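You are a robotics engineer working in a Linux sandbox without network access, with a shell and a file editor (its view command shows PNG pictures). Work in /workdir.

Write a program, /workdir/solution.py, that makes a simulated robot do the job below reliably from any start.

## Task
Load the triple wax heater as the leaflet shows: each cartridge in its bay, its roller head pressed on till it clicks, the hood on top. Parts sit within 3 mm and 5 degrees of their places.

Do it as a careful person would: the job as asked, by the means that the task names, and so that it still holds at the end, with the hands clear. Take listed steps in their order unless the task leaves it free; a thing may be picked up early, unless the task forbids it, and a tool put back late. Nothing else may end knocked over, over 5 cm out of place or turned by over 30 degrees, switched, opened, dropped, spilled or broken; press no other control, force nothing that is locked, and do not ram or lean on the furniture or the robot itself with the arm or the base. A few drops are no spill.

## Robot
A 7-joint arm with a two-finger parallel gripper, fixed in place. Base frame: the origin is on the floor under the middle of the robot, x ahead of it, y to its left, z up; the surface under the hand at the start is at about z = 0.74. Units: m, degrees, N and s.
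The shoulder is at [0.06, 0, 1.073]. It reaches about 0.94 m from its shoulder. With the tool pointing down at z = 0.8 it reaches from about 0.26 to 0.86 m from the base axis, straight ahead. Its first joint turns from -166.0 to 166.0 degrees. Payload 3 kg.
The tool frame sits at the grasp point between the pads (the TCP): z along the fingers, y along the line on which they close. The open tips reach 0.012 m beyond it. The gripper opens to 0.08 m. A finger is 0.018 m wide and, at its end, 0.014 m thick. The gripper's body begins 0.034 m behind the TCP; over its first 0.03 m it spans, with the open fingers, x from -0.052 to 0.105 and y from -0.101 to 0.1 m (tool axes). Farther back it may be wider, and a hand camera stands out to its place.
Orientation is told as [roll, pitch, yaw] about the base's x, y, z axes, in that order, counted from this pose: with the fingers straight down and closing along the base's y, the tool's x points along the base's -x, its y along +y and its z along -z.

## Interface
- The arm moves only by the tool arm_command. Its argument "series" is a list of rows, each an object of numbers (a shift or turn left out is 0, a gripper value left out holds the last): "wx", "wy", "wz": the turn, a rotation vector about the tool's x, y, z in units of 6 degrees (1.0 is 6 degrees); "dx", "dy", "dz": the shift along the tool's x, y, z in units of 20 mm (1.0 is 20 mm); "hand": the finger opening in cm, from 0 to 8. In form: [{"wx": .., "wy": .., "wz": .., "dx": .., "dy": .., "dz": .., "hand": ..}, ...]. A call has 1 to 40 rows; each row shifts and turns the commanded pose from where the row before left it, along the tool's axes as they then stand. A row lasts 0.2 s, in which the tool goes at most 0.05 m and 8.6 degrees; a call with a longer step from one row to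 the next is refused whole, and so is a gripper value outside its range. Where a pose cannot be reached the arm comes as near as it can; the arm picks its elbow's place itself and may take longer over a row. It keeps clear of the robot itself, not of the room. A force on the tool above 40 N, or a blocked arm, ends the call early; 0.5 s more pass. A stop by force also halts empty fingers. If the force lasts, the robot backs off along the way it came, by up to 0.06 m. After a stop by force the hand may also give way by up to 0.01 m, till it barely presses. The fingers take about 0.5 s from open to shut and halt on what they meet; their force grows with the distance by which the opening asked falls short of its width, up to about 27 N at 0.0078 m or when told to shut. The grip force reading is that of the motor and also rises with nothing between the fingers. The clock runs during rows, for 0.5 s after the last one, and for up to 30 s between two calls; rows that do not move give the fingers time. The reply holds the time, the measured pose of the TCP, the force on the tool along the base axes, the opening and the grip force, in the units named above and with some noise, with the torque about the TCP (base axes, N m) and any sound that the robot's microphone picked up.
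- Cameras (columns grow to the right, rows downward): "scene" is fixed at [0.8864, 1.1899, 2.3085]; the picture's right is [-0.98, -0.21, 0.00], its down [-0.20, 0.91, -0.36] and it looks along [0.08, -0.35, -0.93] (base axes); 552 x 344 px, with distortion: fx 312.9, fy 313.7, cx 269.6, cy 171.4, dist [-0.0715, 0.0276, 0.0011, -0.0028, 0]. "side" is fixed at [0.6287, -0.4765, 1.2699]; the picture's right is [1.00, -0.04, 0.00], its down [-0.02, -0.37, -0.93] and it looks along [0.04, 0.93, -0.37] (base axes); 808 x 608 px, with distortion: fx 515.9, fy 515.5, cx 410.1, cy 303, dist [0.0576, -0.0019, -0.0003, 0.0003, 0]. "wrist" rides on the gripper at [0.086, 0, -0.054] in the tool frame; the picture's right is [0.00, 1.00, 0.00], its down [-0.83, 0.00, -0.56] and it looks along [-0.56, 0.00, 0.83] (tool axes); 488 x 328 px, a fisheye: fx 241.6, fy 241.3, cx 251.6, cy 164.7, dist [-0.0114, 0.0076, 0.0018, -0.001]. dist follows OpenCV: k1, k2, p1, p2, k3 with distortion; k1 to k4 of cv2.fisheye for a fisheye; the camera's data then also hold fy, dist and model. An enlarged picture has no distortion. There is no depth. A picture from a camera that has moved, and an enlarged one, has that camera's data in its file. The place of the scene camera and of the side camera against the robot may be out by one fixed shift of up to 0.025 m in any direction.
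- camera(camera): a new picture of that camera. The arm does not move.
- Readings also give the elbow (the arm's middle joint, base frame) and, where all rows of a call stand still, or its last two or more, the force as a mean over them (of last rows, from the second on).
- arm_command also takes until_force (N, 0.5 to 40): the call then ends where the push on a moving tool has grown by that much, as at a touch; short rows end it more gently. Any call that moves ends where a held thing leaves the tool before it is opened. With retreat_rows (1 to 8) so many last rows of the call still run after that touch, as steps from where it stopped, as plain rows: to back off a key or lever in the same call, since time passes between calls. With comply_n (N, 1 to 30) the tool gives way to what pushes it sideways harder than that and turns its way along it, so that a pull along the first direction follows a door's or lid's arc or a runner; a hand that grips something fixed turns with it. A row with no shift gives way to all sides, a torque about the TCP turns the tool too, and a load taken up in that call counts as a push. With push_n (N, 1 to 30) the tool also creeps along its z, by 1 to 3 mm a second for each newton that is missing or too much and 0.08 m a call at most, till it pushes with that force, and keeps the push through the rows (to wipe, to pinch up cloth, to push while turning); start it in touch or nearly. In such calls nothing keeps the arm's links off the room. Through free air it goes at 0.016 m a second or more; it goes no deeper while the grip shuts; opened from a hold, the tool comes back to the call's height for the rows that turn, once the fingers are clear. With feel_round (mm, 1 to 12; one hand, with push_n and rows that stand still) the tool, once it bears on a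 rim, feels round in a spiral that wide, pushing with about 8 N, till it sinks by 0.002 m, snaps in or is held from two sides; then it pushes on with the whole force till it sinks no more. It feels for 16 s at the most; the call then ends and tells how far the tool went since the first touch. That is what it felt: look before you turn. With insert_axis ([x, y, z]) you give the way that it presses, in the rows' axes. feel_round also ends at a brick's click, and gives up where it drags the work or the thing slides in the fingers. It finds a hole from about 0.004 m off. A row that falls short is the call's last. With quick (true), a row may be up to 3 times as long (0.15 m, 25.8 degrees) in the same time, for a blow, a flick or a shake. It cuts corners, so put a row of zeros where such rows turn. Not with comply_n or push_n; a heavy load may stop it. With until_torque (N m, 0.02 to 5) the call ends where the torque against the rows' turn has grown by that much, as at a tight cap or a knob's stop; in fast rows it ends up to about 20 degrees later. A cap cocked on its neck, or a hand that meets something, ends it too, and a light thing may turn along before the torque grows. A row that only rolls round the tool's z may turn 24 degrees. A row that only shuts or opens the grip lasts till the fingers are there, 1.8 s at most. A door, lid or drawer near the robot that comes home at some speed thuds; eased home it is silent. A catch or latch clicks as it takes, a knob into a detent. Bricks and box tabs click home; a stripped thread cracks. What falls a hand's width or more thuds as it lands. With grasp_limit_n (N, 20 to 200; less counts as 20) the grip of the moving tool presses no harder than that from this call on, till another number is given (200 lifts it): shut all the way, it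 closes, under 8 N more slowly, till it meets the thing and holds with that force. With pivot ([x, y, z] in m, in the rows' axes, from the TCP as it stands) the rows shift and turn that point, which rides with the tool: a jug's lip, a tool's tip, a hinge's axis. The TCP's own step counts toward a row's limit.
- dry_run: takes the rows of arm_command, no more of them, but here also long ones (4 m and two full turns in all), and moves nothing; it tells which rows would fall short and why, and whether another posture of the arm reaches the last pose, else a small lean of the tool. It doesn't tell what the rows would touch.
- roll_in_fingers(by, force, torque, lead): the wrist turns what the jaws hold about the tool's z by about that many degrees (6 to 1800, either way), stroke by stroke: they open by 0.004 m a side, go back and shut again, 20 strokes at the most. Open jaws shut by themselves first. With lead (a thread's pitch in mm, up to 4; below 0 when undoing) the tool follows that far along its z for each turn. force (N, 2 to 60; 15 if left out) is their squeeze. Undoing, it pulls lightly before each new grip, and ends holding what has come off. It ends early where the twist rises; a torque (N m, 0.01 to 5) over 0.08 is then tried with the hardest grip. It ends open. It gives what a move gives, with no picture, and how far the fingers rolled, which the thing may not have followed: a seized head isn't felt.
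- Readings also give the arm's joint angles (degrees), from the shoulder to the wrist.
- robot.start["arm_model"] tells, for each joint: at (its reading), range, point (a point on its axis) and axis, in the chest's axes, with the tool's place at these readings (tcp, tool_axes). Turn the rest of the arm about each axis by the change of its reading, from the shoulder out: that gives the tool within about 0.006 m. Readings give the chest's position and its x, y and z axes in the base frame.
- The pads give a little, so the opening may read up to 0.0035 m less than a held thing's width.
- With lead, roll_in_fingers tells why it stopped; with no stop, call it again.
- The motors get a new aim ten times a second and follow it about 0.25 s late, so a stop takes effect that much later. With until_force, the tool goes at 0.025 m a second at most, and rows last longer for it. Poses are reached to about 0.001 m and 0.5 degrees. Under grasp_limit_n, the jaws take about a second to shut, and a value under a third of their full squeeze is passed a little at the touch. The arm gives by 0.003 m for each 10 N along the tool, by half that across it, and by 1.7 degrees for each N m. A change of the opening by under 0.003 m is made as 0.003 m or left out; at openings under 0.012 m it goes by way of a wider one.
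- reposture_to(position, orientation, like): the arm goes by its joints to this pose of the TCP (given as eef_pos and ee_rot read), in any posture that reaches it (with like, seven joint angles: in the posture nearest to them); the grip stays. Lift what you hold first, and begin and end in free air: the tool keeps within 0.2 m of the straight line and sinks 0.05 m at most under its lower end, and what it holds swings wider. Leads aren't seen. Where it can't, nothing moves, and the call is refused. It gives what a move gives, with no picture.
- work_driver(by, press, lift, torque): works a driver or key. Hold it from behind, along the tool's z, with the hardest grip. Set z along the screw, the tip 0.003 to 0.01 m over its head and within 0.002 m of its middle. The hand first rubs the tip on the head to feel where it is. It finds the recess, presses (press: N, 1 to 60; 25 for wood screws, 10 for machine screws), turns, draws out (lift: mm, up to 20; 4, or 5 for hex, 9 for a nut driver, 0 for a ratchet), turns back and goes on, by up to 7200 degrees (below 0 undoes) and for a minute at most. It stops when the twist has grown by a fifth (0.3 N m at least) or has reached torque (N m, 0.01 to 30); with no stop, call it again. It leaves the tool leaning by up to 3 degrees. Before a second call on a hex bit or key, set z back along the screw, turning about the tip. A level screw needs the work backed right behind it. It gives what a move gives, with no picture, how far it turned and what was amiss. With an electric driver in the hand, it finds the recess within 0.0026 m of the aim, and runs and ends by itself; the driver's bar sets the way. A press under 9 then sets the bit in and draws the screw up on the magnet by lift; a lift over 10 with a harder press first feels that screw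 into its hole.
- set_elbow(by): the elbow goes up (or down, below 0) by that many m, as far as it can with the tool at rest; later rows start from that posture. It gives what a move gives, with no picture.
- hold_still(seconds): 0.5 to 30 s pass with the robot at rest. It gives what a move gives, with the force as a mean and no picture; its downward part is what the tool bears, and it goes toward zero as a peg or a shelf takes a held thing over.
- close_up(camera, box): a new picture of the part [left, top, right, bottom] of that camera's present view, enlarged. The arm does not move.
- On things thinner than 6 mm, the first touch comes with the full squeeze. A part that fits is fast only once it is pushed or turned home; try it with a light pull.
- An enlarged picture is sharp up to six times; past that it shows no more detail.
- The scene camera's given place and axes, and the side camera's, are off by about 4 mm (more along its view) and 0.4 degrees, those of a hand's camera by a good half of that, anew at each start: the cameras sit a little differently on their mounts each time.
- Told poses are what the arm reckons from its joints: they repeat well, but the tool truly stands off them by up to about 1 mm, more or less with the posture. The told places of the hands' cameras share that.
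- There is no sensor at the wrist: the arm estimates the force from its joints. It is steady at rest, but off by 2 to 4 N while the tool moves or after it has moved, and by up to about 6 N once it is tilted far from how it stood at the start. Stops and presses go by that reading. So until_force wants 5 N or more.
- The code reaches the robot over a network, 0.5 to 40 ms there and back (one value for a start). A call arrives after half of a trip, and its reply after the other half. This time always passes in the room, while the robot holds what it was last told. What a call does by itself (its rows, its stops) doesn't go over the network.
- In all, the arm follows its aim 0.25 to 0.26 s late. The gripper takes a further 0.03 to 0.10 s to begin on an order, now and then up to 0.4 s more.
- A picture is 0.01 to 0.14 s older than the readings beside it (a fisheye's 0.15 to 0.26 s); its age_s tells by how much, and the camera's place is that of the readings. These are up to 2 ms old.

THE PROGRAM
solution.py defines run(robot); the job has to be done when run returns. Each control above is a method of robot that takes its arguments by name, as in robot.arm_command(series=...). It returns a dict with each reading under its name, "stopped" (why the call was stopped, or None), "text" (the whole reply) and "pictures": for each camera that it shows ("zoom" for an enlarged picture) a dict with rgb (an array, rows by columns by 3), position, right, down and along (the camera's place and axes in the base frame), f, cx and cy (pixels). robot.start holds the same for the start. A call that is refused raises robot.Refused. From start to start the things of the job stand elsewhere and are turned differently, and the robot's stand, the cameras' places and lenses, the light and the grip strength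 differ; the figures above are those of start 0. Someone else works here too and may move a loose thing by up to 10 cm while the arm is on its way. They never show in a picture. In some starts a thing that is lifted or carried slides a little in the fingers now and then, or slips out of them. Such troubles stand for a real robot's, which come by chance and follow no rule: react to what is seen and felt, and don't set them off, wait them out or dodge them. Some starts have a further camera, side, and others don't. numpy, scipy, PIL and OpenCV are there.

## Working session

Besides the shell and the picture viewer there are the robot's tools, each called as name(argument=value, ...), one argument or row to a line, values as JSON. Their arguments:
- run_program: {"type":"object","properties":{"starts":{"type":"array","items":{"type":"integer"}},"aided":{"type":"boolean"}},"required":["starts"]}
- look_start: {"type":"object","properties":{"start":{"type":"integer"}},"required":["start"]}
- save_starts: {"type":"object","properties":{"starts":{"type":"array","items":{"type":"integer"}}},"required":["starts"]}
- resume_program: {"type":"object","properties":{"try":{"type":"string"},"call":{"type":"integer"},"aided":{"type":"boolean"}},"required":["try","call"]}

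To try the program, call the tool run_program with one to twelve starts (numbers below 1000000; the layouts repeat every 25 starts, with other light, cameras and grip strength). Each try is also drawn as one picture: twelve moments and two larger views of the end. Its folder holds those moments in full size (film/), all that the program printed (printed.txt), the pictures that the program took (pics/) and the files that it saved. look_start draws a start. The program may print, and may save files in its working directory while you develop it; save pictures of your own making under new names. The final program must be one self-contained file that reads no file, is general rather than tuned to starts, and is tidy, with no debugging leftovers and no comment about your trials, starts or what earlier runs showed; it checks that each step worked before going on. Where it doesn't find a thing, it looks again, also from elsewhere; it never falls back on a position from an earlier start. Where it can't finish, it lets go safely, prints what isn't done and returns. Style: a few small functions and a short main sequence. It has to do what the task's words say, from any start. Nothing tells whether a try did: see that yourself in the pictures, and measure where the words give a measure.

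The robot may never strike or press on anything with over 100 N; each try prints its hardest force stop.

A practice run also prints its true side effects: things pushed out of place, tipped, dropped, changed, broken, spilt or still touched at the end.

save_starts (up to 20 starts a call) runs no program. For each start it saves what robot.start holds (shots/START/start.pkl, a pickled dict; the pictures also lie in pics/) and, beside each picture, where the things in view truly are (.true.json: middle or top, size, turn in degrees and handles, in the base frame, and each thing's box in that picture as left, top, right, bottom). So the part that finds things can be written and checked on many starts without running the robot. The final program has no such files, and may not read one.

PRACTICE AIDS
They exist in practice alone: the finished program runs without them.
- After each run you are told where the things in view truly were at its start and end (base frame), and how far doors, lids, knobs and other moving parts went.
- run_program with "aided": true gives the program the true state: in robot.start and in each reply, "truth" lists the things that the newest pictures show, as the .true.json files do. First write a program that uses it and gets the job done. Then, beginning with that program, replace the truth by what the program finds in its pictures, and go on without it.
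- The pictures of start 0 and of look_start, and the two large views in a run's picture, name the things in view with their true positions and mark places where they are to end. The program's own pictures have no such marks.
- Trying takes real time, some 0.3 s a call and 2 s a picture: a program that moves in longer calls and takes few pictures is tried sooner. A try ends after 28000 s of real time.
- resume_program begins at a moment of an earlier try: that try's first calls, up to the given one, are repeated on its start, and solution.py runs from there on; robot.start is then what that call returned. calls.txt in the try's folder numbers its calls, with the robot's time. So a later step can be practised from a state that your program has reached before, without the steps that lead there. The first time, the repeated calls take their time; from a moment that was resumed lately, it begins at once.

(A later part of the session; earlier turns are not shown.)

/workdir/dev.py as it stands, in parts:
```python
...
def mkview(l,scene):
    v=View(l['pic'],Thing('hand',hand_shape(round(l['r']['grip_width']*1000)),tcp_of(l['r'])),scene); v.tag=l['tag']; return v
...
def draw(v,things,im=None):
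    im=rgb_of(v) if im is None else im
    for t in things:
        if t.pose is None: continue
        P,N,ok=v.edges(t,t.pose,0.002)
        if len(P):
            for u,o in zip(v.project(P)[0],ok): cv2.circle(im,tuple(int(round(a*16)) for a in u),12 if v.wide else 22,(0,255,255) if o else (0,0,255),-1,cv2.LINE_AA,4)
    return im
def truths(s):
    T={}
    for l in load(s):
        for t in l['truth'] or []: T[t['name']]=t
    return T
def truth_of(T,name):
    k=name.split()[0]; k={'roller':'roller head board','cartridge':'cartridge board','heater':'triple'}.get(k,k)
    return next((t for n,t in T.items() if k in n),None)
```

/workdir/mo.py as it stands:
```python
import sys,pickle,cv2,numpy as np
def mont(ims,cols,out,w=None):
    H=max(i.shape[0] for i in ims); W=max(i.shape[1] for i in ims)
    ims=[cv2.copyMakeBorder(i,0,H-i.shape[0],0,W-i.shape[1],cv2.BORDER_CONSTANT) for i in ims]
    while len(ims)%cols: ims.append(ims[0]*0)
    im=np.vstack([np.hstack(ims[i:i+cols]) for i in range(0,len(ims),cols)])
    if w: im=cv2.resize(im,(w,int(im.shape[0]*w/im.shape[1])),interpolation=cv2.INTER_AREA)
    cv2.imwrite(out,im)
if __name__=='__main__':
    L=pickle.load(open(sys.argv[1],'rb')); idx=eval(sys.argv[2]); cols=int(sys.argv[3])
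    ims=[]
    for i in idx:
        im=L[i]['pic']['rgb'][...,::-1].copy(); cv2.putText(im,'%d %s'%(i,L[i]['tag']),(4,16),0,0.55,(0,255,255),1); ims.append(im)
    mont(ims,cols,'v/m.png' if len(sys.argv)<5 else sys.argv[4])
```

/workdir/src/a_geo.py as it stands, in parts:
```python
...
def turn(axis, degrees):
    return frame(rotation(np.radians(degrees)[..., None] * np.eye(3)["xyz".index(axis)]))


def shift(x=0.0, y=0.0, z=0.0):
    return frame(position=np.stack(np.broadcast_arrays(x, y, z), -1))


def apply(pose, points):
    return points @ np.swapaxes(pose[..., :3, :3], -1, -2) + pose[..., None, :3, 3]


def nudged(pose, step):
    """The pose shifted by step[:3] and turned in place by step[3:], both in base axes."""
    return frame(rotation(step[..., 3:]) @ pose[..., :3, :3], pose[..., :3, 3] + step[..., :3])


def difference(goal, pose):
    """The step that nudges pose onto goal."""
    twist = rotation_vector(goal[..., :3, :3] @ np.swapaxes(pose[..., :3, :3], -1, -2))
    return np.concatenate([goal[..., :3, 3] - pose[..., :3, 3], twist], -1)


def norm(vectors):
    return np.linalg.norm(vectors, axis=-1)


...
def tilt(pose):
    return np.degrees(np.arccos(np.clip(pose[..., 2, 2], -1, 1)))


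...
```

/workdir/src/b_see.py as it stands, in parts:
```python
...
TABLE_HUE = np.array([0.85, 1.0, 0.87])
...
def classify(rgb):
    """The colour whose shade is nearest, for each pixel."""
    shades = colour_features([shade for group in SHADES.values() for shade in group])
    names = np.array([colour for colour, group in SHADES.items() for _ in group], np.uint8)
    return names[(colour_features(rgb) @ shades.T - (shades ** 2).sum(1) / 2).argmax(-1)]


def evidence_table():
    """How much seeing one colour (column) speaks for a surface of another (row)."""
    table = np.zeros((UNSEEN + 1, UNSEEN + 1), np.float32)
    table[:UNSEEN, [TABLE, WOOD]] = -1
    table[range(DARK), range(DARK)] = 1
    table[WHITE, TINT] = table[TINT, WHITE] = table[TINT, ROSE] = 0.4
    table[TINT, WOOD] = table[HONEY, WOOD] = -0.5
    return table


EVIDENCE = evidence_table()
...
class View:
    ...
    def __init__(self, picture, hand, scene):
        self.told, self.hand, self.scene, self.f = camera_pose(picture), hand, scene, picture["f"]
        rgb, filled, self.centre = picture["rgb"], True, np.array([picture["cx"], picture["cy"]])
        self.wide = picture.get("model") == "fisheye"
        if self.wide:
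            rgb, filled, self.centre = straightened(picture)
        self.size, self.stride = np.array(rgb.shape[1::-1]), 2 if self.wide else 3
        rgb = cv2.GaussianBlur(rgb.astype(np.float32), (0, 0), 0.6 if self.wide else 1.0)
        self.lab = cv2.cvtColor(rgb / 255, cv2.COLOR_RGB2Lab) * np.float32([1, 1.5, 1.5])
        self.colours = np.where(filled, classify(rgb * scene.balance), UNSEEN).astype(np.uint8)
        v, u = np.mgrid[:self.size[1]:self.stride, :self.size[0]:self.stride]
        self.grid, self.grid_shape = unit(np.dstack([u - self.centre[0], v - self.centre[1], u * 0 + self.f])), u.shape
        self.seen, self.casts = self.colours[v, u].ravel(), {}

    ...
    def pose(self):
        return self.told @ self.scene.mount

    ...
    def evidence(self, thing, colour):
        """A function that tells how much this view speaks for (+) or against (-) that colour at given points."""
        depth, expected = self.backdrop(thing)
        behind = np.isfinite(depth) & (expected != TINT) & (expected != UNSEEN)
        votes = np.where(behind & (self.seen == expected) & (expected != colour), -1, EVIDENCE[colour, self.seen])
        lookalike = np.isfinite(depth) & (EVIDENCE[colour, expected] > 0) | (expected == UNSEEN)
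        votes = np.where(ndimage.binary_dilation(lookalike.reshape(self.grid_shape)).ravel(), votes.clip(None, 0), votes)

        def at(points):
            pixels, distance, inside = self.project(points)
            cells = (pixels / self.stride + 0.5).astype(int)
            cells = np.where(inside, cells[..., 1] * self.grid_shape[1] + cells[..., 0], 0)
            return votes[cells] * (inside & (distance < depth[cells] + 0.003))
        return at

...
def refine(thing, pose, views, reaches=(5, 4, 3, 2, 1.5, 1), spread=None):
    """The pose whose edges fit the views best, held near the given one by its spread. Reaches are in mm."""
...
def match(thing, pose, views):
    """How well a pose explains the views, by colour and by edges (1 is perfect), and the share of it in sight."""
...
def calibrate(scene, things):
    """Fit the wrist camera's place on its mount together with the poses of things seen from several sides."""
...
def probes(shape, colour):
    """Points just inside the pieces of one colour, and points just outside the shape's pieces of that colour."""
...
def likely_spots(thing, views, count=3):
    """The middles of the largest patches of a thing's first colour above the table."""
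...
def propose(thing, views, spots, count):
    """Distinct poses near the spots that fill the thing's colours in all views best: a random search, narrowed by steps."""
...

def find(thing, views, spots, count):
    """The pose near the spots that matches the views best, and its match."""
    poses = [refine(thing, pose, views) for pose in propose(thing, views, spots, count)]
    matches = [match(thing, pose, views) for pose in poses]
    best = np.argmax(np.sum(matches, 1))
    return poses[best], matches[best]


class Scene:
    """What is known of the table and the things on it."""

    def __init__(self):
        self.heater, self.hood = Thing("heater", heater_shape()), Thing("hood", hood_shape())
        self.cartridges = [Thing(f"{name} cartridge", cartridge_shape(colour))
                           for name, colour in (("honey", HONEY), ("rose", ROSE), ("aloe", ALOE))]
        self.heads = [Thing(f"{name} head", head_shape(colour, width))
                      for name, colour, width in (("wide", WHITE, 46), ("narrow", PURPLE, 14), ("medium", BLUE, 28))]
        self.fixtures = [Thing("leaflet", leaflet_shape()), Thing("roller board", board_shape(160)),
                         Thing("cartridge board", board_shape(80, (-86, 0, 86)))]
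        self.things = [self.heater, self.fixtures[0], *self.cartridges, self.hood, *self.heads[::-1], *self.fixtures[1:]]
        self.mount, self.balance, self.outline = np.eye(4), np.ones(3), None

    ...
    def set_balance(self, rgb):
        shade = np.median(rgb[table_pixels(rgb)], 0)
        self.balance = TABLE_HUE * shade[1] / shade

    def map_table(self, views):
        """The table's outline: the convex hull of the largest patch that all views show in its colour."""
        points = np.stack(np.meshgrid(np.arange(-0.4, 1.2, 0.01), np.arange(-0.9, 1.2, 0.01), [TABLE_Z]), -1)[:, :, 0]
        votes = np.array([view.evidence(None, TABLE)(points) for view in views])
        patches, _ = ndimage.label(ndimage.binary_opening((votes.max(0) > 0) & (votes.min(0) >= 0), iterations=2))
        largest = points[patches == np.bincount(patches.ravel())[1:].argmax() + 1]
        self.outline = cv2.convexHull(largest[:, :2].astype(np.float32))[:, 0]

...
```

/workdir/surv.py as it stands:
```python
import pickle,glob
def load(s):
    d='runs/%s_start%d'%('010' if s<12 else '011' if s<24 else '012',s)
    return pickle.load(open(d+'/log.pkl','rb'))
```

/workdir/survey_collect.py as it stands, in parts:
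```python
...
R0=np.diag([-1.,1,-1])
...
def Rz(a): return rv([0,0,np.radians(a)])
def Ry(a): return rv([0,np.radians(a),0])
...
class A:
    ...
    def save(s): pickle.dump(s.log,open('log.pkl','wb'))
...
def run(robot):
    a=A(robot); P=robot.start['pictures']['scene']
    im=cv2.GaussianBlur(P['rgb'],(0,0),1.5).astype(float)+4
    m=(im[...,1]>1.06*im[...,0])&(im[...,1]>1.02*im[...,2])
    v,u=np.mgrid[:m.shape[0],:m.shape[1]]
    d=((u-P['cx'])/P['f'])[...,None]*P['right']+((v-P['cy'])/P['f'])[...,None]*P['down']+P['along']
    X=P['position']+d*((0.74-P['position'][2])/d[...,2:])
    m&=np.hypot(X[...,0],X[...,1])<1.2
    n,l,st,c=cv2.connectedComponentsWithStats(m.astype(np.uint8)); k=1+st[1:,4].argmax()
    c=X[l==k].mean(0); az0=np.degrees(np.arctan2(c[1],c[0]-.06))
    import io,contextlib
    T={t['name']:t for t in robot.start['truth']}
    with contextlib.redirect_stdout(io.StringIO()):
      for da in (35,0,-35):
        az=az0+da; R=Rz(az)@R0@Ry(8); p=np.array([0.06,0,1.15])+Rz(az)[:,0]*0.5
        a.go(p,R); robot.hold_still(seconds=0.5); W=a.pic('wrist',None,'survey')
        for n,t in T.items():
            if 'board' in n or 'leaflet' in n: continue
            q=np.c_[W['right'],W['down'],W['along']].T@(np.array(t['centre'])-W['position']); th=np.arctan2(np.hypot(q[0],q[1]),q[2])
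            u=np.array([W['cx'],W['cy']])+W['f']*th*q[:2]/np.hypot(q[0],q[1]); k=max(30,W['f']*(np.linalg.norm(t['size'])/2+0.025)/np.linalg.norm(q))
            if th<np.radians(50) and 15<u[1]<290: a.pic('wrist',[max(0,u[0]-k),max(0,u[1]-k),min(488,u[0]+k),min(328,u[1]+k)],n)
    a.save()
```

View /workdir/v/m.png

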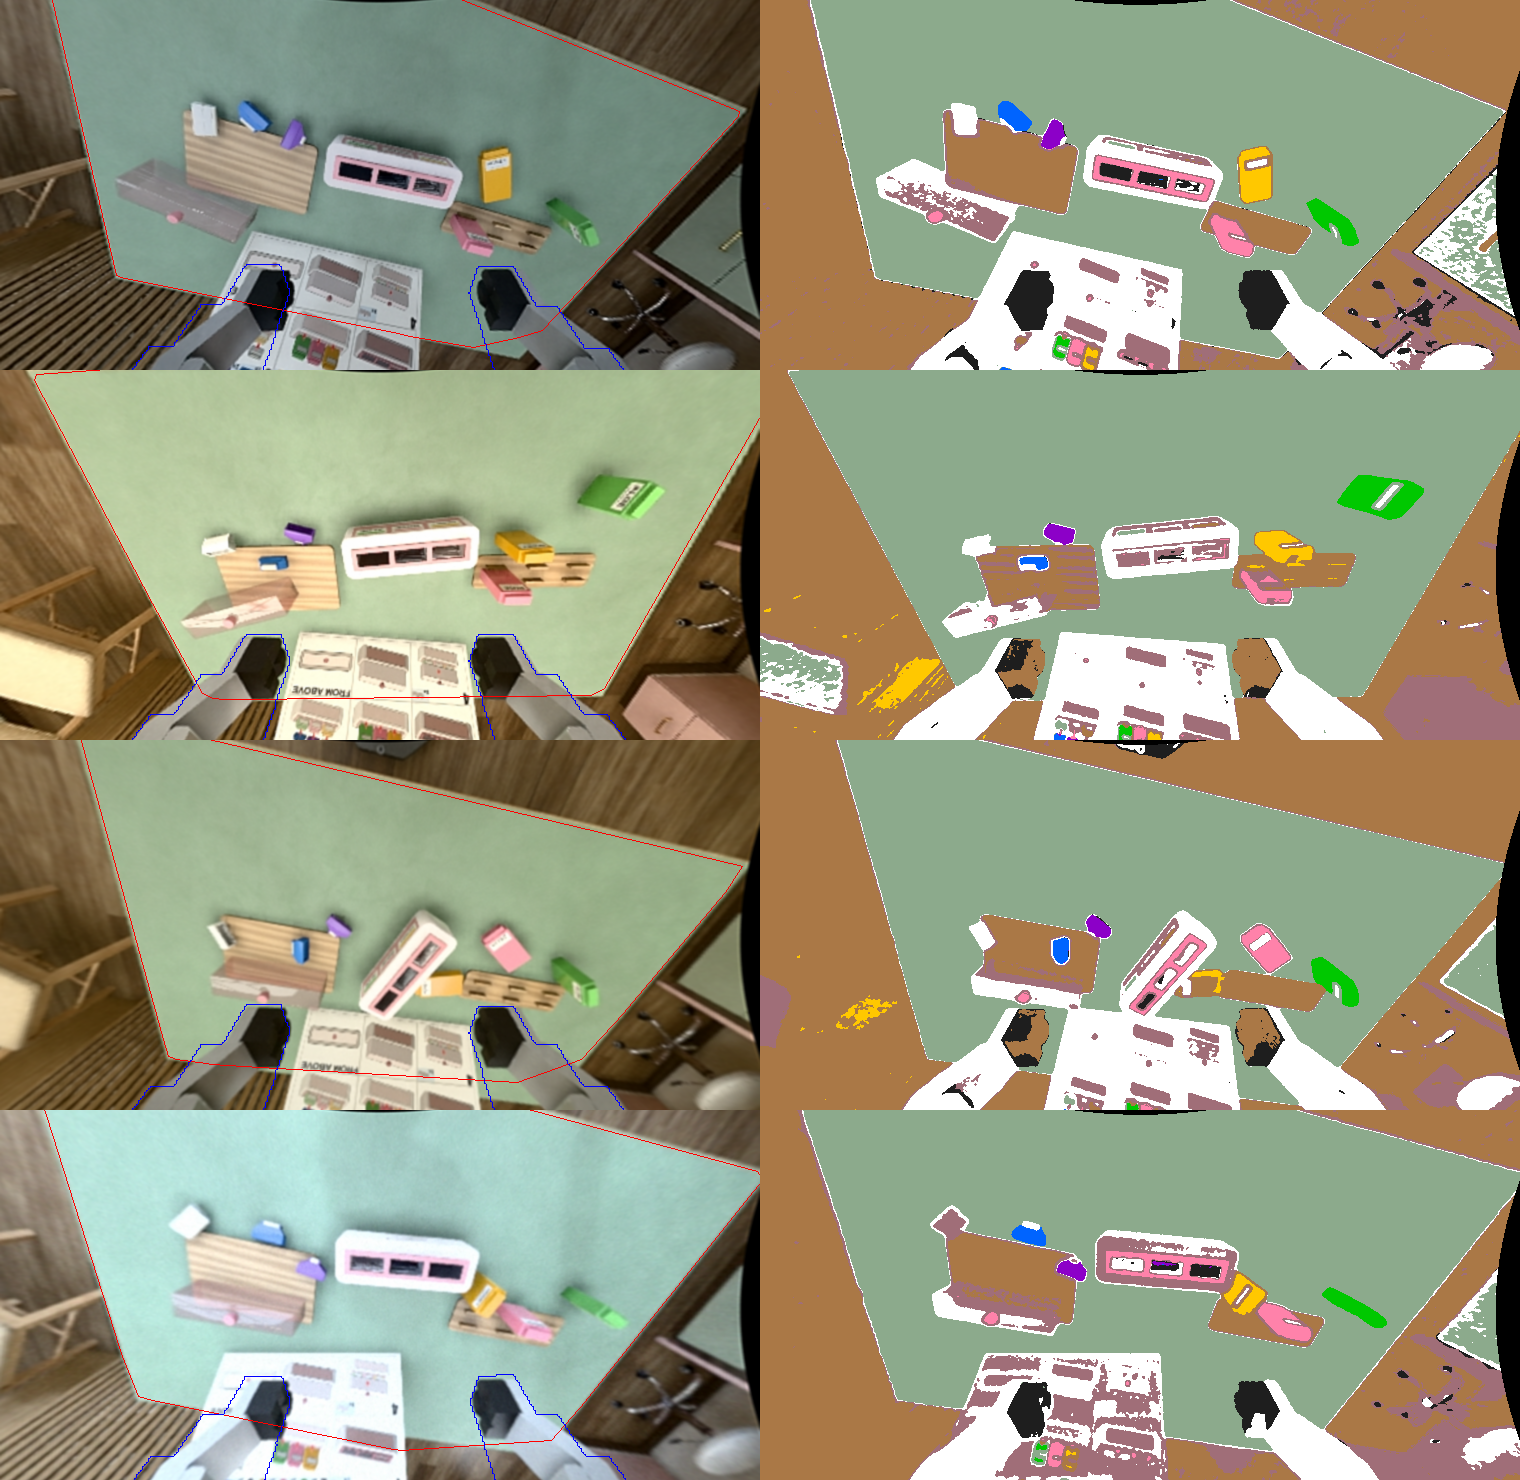

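```bash
cd /workdir && python3 - <<'E'
s=open('src/b_see.py').read()
s=s.replace("classify(rgb * scene.balance)","classify((rgb * scene.balance).clip(0, 255))")
s=s.replace("self.balance = TABLE_HUE * shade[1] / shade","self.balance = TABLE_HUE / shade / (TABLE_HUE / shade).min()")
open('src/b_see.py','w').write(s)
E
cat > t_see.py <<'E'
import os; os.environ['OMP_NUM_THREADS']=os.environ['OPENBLAS_NUM_THREADS']='1'
from dev import *
cv2.setNumThreads(1)
def err(t,T):
    g=truth_of(T,t.name)
    if g is None or t.pose is None: return None
    c=t.pose@np.r_[0,0,g['size'][2]/2,1]; yaw=np.degrees(np.arctan2(t.pose[1,0],t.pose[0,0])); m=360 if t.name=='heater' else 180
    return norm(c[:3]-g['centre'])*1e3,(yaw-g['yaw']+m/2)%m-m/2,tilt(t.pose)-g['tilt']
def one(s):
    L=load(s); S=[l for l in L if l['tag']=='survey']; sc=Scene(); sc.set_balance(S[0]['pic']['rgb']); T=truths(s); t0=time.time(); out=[]
    V=[mkview(l,sc) for l in S]; sc.map_table(V); M={}
    for t in sc.things:
        t.pose,M[t]=find(t,V,likely_spots(t,V),4); e=err(t,T)
        if e and e[0]>12 or sum(M[t])<1.0: out.append('c:%s %s m %.2f %.2f'%(t.name,e and np.round(e),*M[t]))
    t1=time.time(); parts=[t for t in sc.things if t not in sc.fixtures]
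    for t in parts:
        t.views=[mkview(l,sc) for l in L if l['tag']==truth_of(T,t.name)['name']]
        t.pose,M[t]=find(t,t.views,[apply(t.pose,probes(t.shape,t.shape.colours[0])[0]).mean(0)],8)
    calibrate(sc,parts); t2=time.time()
    for t in parts:
        M[t]=match(t,t.pose,t.views); e=err(t,T); g=truth_of(T,t.name)
        if e[0]>2 or (abs(e[1])>2 and not(t in sc.cartridges and g['size'] and abs(t.pose[2,0])>.9)) or abs(e[2])>2 or sum(M[t])<1.3: out.append('F:%s %s m %.2f %.2f'%(t.name,np.round(e,1),*M[t]))
    print(s,'t %.0f %.0f'%(t1-t0,t2-t1),'mount',np.round(difference(sc.mount,np.eye(4))*np.repeat([1e3,57.3],3),1),'med %.1f'%np.median([err(t,T)[0] for t in parts]),' | '.join(out),flush=True)
    pickle.dump(dict(poses={t.name:t.pose for t in sc.things},mount=sc.mount,outline=sc.outline,M={t.name:M[t] for t in M},err={t.name:err(t,T) for t in sc.things}),open('fits/%d.pkl'%s,'wb'))
    cv2.imwrite('fits/%d.png'%s,draw(V[1],sc.things)[30:400])
    mont([cv2.resize(draw(v,[t]),None,fx=.6,fy=.6,interpolation=cv2.INTER_AREA) for t in parts for v in t.views[:2]],4,'fits/z%d.png'%s)
if __name__=='__main__':
    from multiprocessing import Pool
    os.makedirs('fits',exist_ok=True); Pool(2).map(one,eval(sys.argv[1]),1)
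E
python3 t_see.py "range(6)"
```

```text
0 t 9 8 mount [-1.1  0.8  2.2  0.  -0.  -0.1] med 1.4 c:aloe cartridge [ 20.  -2. -14.] m 0.68 0.35 | c:medium head [21. 19.  4.] m 0.74 0.61 | c:wide head [ 22.  42. -35.] m 0.56 0.60 | F:honey cartridge [ 2.  -0.1  0.2] m 0.87 0.92 | F:aloe cartridge [ 3.1 -0.7  4.3] m 0.86 0.58 | F:hood [ 1.5 -0.6 -0.4] m 0.59 0.66 | F:wide head [ 3.1 -0.7  0.9] m 0.84 0.72
1 t 11 8 mount [ 0.6  1.   2.1 -0.1  0.  -0.1] med 2.1 F:rose cartridge [ 2.4 -0.   0.1] m 0.91 0.89 | F:aloe cartridge [ 2.4 -0.4 -0.4] m 0.85 0.97 | F:hood [2.3 2.2 0.4] m 0.81 0.71 | F:wide head [ 2.2 -0.6  0.6] m 0.78 0.89
2 t 11 7 mount [ 0.8  0.1 -1.1  0.1 -0.2  0. ] med 1.6 c:aloe cartridge [434. -70. -81.] m -0.15 0.51 | F:aloe cartridge [437.7  88.   -0. ] m 0.00 0.00 | F:wide head [ 17.4   0.3 -13.6] m 0.82 0.56
3 t 8 10 mount [ 0.9 -2.2  0.7  0.2 -0.2 -0. ] med 2.4 F:heater [   2.  -179.5    0. ] m 0.71 0.91 | F:honey cartridge [ 11.6 -17.2  27.5] m 0.76 0.34 | F:aloe cartridge [2.  0.  0.1] m 0.81 0.94 | F:hood [ 2.7 -0.4  0.4] m 0.63 0.77 | F:narrow head [  5.5  -0.1 -16.8] m 0.86 0.55 | F:wide head [ 2.7 -0.2  1. ] m 0.90 0.91
4 t 10 9 mount [-1.2 -0.5  0.8  0.2  0.  -0. ] med 2.6 F:heater [   2.2 -179.5    0. ] m 0.74 0.87 | F:honey cartridge [ 7.   0.1 10.6] m 0.41 0.62 | F:rose cartridge [3.  0.1 0.1] m 0.88 0.92 | F:aloe cartridge [3.1 0.3 0.2] m 0.80 0.89 | F:hood [ 2.8 -3.2 -3.6] m 0.61 0.59 | F:medium head [ 2.2 -0.1  0.9] m 0.94 0.92 | F:wide head [2.4 0.4 1. ] m 0.85 0.90
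5 t 9 9 mount [ 0.9  1.5 -1.4 -0.   0.2  0.1] med 2.1 F:honey cartridge [3.  0.6 3.4] m 0.82 0.78 | F:rose cartridge [2.7 0.4 0.3] m 0.88 0.92 | F:aloe cartridge [2.1 0.7 0.2] m 0.87 0.96 | F:hood [2.4 0.4 0.2] m 0.79 0.74 | F:wide head [2.  0.3 0.4] m 0.92 0.91
```

```bash
cd /workdir && python3 - <<'E'
from mo import mont
import cv2
mont([cv2.imread('fits/%d.png'%s) for s in (0,2,3,4)],2,'v/a.png')
a=cv2.imread('fits/z3.png'); b=cv2.imread('fits/z4.png'); h=a.shape[0]//4
cv2.imwrite('v/m.png',cv2.vconcat([a[:h],a[2*h:],b[:h],b[2*h:3*h]]))
E
```

```text
(no output)
```

View /workdir/v/a.png

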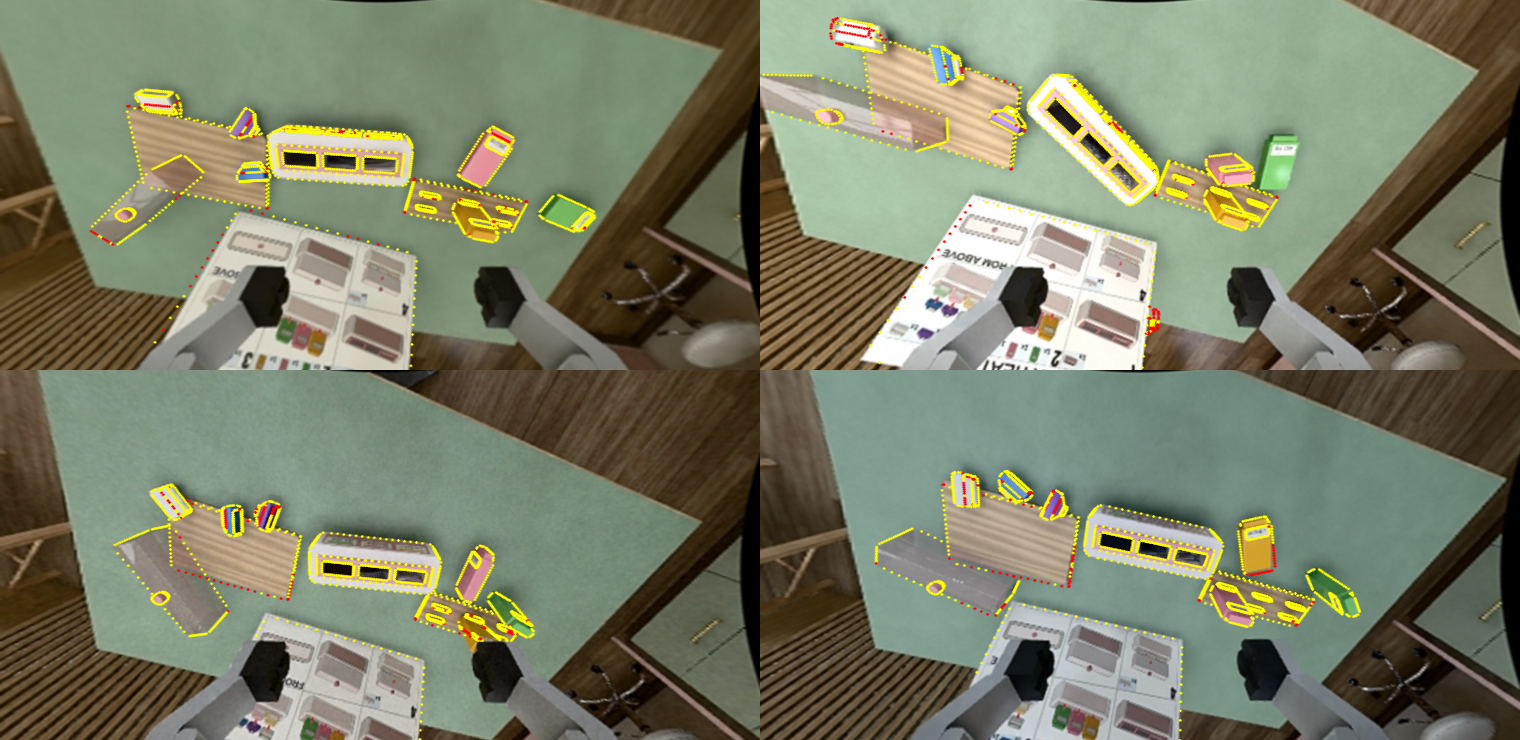

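View /workdir/v/m.png

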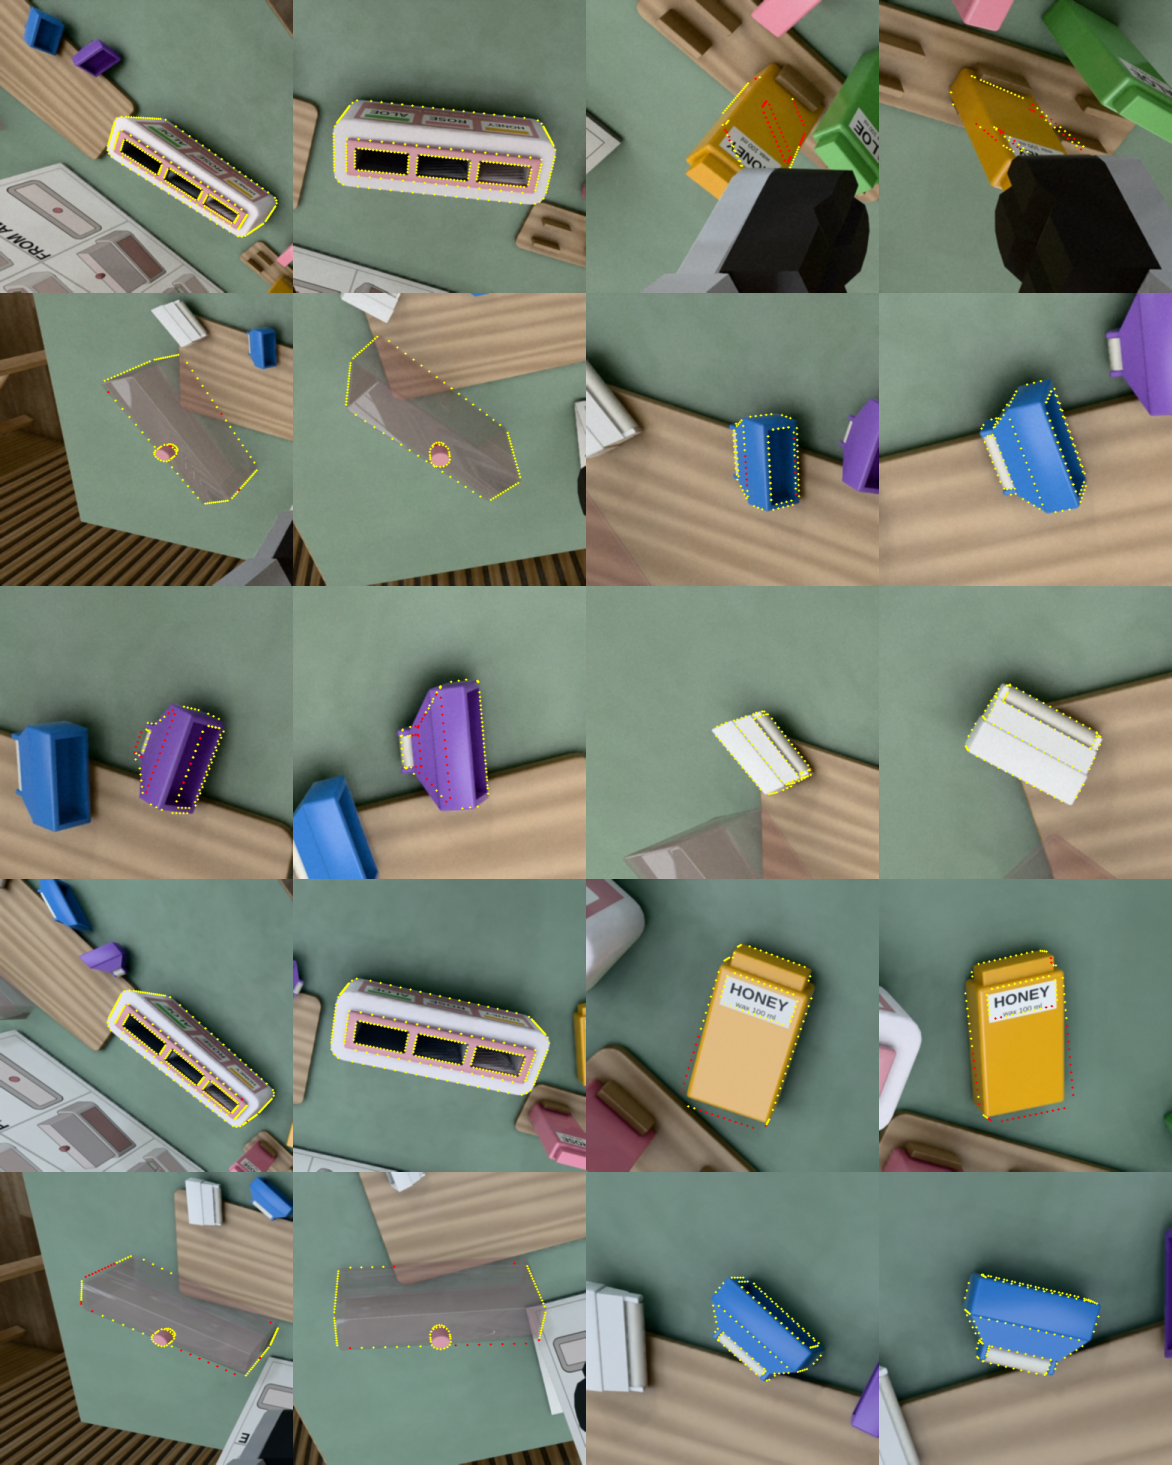

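```bash
cd /workdir && python3 - <<'E'
s=open('src/b_see.py').read()
a=s.index("def find(thing"); b=s.index("class Scene:")
s=s[:a]+'''def find(thing, views, spots, effort):
    """The pose near the spots that matches the views best, and its match."""
    def tried(pose):
        pose = refine(thing, pose, views, (8, 6, 4, 3, 2, 1.5, 1))
        return match(thing, pose, views), pose

    results = [tried(pose) for pose in propose(thing, views, spots, effort)]
    for attempt in range(3 * effort):
        results.sort(key=lambda result: -sum(result[0]))
        (_, edges), best = results[0]
        if attempt == 0 and thing.shape.flat:
            results.append(tried(best @ turn("z", 180)))
        elif edges < 0.88:
            middle = shift(*thing.shape.middle)
            jolt = RANDOM.normal(0, 0.005, 6) / np.repeat([1, 0.7 * thing.shape.radius], 3)
            results.append(tried(nudged(results[attempt % 3 // 2][1] @ middle, jolt) @ inverse(middle)))
    return max(results, key=lambda result: sum(result[0]))[::-1]


'''+s[b:]
s=s.replace("[self.heater, self.fixtures[0], *self.cartridges, self.hood, *self.heads[::-1], *self.fixtures[1:]]","[self.heater, *self.fixtures, *self.cartridges, self.hood, *self.heads[::-1]]")
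s=s.replace("    table[TINT, WOOD] = table[HONEY, WOOD] = -0.5\n","    table[TINT, WOOD], table[HONEY, WOOD] = -0.5, 0.2\n")
s=s.replace("lookalike = np.isfinite(depth) & (EVIDENCE[colour, expected] > 0) | (expected == UNSEEN)","lookalike = np.isfinite(depth) & (EVIDENCE[colour, expected] > 0.3) | (expected == UNSEEN)")
s=s.replace("np.where(behind & (self.seen == expected) & (expected != colour), -1,","np.where(behind & (self.seen == expected) & (expected != colour), -0.7,")
open('src/b_see.py','w').write(s)
s=open('t_see.py').read()
s=s.replace("e[0]>2 or (abs(e[1])>2","e[0]>4 or (abs(e[1])>3").replace("abs(e[2])>2 or sum(M[t])<1.3","abs(e[2])>3 or sum(M[t])<1.2")
open('t_see.py','w').write(s)
E
timeout 560 python3 t_see.py "range(25)"
```

```text
1 t 23 21 mount [ 0.8 -0.1  2.2 -0.2  0.  -0.1] med 2.6 c:aloe cartridge [ 37.  80. -47.] m 0.62 0.46 | c:wide head [14. -7. 15.] m 0.82 0.49 | F:heater [  2.6 179.9   0. ] m 0.71 0.89
0 t 24 23 mount [-1.5 -0.4  1.8 -0.1  0.  -0.2] med 1.8 c:aloe cartridge [ 13.  -3. -18.] m 0.77 0.38 | c:wide head [439.  -0. -25.] m 0.65 0.45 | F:heater [  1.6 179.5   0. ] m 0.79 0.87 | F:wide head [433.3 -21.5 -20. ] m 0.00 0.00
2 t 21 16 mount [ 0.7 -0.8 -1.1  0.1 -0.1  0. ] med 2.1 c:aloe cartridge [459. -26. -84.] m 0.11 0.58 | c:wide head [512. -15. -55.] m 0.73 0.51 | F:heater [  1.8 179.7   0. ] m 0.75 0.90 | F:aloe cartridge [456.6 -79.6   0. ] m 0.00 0.00 | F:wide head [ 511.9  -38.1 -112. ] m 0.00 0.00
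3 t 22 18 mount [ 0.8 -2.2  0.7  0.2 -0.2 -0. ] med 2.0 c:honey cartridge [ 23.  19. 138.] m 0.59 0.46 | c:wide head [ 501.   25. -101.] m 0.48 0.28 | F:heater [   2.  -179.5    0. ] m 0.71 0.91 | F:honey cartridge [ 31.9   2.7 150.1] m 0.64 0.50 | F:wide head [494.6   2.4 -20. ] m 0.00 0.00
4 t 19 19 mount [-1.3 -0.5  0.6  0.2  0.  -0. ] med 2.5 F:heater [   2.1 -179.5    0. ] m 0.74 0.87
5 t 22 23 mount [ 0.4  0.2 -1.2 -0.   0.1  0.1] med 2.7 c:wide head [ 20. -33. -37.] m 0.68 0.52 | F:hood [ 5.2 -0.4  0.7] m 0.81 0.70 | F:medium head [ 4.4 -0.4  0.6] m 0.89 0.70
6 t 22 24 mount [-1.   1.8  0.7 -0.1 -0.  -0.1] med 2.1 c:aloe cartridge [12.  0. 16.] m 0.51 0.63 | c:narrow head [ 36. -68.  85.] m 0.51 0.68 | c:wide head [334.  77.   5.] m 0.73 0.38 | F:narrow head [ 17.6  18.  120.7] m 0.69 0.46 | F:wide head [331.5 -78.3 -20. ] m 0.00 0.00
7 t 19 20 mount [-0.1 -0.1  2.8 -0.2  0.1 -0. ] med 1.7 c:hood [ 8. -2. 31.] m 0.27 0.42 | c:medium head [19. 73. 90.] m 0.65 0.50 | c:wide head [ 13.  34. -49.] m 0.51 0.53 | F:heater [  1.4 179.8   0. ] m 0.62 0.88 | F:rose cartridge [ 12.7 -29.7   2.9] m 0.54 0.52 | F:hood [1.7 1.1 0.6] m 0.32 0.80 | F:medium head [ 16.6  -3.7 126.8] m 0.67 0.55
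8 t 23 20 mount [-0.6  0.4  1.3  0.   0.1 -0.1] med 1.7 c:aloe cartridge [656.  39. -76.] m -0.04 0.74 | c:hood [2. 1. 1.] m 0.23 0.76 | c:wide head [265. -71. -58.] m 0.57 0.40 | F:aloe cartridge [665.8 -27.6  -0. ] m 0.00 0.00 | F:hood [1.7 0.8 1.1] m 0.38 0.73 | F:wide head [259.5  61.2  -0. ] m 0.00 0.00
9 t 25 26 mount [ 1.9 -0.7  2.1  0.1  0.   0.1] med 2.4 c:cartridge board None m 0.40 0.44 | c:narrow head [ 13.  14. -64.] m 0.72 0.46 | F:heater [   1.4 -179.6    0. ] m 0.79 0.80
10 t 22 25 mount [ 0.3 -0.7 -0.6 -0.   0.1  0.1] med 1.8 c:honey cartridge [ 15. -69.  34.] m 0.66 0.43 | c:wide head [17. 14. -2.] m 0.69 0.58 | F:honey cartridge [ 14.7 -12.8  32.3] m 0.82 0.35
11 t 24 20 mount [-0.2 -0.8 -2.2 -0.1 -0.  -0.2] med 1.4 
12 t 17 17 mount [-2.2 -0.1  2.4 -0.1  0.2 -0.1] med 1.7 c:cartridge board None m 0.48 0.24 | c:wide head [296. -30.  35.] m 0.47 0.43 | F:heater [  1.8 179.5   0. ] m 0.69 0.81 | F:rose cartridge [ 2.1 -0.   4.4] m 0.87 0.76 | F:hood [1.7 0.6 0.2] m 0.42 0.68 | F:medium head [ 17.2 -12.5 150.7] m 0.70 0.52 | F:wide head [310.8 -47.9  20. ] m 0.00 0.00
13 t 16 23 mount [-0.3  0.4  4.2 -0.2  0.1  0. ] med 1.8 c:aloe cartridge [14. -0.  2.] m 0.55 0.78 | c:medium head [16. -7. 25.] m 0.85 0.56 | c:narrow head [12.  0.  0.] m 0.90 0.72 | c:wide head [564.  11.  -6.] m 0.52 0.42 | F:hood [1.5 2.  2.6] m 0.45 0.68 | F:wide head [561.9 -21.2 -20. ] m 0.00 0.00
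14 t 23 26 mount [-1.3 -0.   1.9 -0.   0.  -0.1] med 1.9 c:cartridge board None m 0.46 0.48 | c:aloe cartridge [ 13. -70.  33.] m 0.61 0.46 | c:medium head [ 13.   5. 156.] m 0.71 0.61 | c:narrow head [17.  8. 30.] m 0.81 0.49 | c:wide head [359.  76. -44.] m 0.48 0.33 | F:heater [  0.9 179.5   0. ] m 0.79 0.76 | F:aloe cartridge [ 29.7 -73.9 -44.9] m 0.68 0.44 | F:hood [5.6 0.1 0.3] m 0.77 0.68 | F:wide head [369.3  13.2 -10. ] m 0.00 0.00
15 t 24 24 mount [ 1.  -0.7  2.3  0.2 -0.2 -0.1] med 1.6 c:wide head [298.  57. -81.] m 0.62 0.35 | F:narrow head [ 13.    3.8 163.4] m 0.78 0.51 | F:wide head [294.6  28.5   4. ] m 0.00 0.00
16 t 23 22 mount [-0.5 -0.4  1.  -0.1  0.  -0.1] med 3.2 c:honey cartridge [ 41. -35. -39.] m 0.53 0.48 | c:wide head [290. -10. -26.] m 0.57 0.30 | F:heater [   2.5 -179.5    0. ] m 0.73 0.89 | F:honey cartridge [ 40.9 -70.9 -26.2] m 0.76 0.29 | F:wide head [293.5  87.5 -20. ] m 0.00 0.00
17 t 25 27 mount [-0.2 -0.9  2.  -0.2 -0.1 -0.1] med 1.4 c:cartridge board None m 0.48 0.49 | F:wide head [11.  -5.8  6.1] m 0.76 0.53
18 t 24 24 mount [-0.1 -0.6  2.6  0.1 -0.1 -0. ] med 1.7 c:wide head [464. -44. -30.] m 0.66 0.36 | F:wide head [461.9  39.6   7. ] m 0.00 0.00
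19 t 26 27 mount [-0.9  0.6  0.3  0.  -0.  -0.2] med 3.0 c:medium head [16. 83. 95.] m 0.64 0.67 | c:wide head [522.  84. -57.] m 0.51 0.39 | F:narrow head [ 5.1  2.3 -2.5] m 0.89 0.75 | F:wide head [ 523.6  -32.4 -110. ] m 0.00 0.00
20 t 26 29 mount [-1.2 -2.   3.3  0.   0.1 -0.1] med 4.3 c:rose cartridge [15.  1. -9.] m 0.72 0.39 | c:wide head [342.   8.  19.] m 0.57 0.45 | F:honey cartridge [ 4.6 -1.2 -2.2] m 0.88 0.72 | F:rose cartridge [ 5.  -0.6  0. ] m 0.81 0.65 | F:narrow head [ 6.6  0.3 -0.5] m 0.85 0.74 | F:wide head [ 350.    20.9 -116. ] m 0.00 0.00
21 t 27 27 mount [ 0.8 -1.1 -1.  -0.1  0.  -0. ] med 3.4 c:honey cartridge [ 21. -32.  37.] m 0.58 0.42 | c:aloe cartridge [20. -8. 29.] m 0.50 0.48 | c:medium head [ 13.   4. 127.] m 0.70 0.65 | F:medium head [ 13.4  -5.4 157.9] m 0.67 0.51
22 t 26 25 mount [-1.1 -2.5  0.  -0.1  0.4  0.1] med 2.6 c:roller board [ 3. -0.  0.] m 0.25 0.54 | c:medium head [42. 27. -9.] m 0.36 0.60 | F:honey cartridge [5.6 0.2 0.3] m 0.75 0.76 | F:hood [ 2.3 -0.   1.1] m 0.45 0.72 | F:medium head [ 28.9 -45.7  -2. ] m 0.67 0.60 | F:wide head [ 6.4  0.  -2.1] m 0.75 0.53
```

```bash
cd /workdir && python3 - <<'E'
s=open('survey_collect.py').read()
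s=s.replace("for da in (35,0,-35):","for da,r,z,spin,pitch in ((46,0.68,1.12,-90,4),(24,0.5,1.15,0,3),(-18,0.5,1.15,0,3),(-38,0.66,1.12,90,4)):")
s=s.replace("R=Rz(az)@R0@Ry(8); p=np.array([0.06,0,1.15])+Rz(az)[:,0]*0.5","R=Rz(az+spin)@R0@Ry(pitch); p=np.array([0.06,0,z])+Rz(az)[:,0]*r")
s=s.replace("if th<np.radians(50) and 15<u[1]<290:","if th<np.radians(52) and 15<u[1]<275 and np.linalg.norm(q)<0.75:")
s=s.replace("        for n,t in T.items():","        T.update({t['name']:t for t in a.log[-1]['truth']})\n        for n,t in T.items():")
s=s.replace("    a.save()","    a.log[0]['truth']=list(T.values()); a.save()")
open('survey_collect.py','w').write(s); open('solution.py','w').write(s)
E
```

```text
(no output)
```

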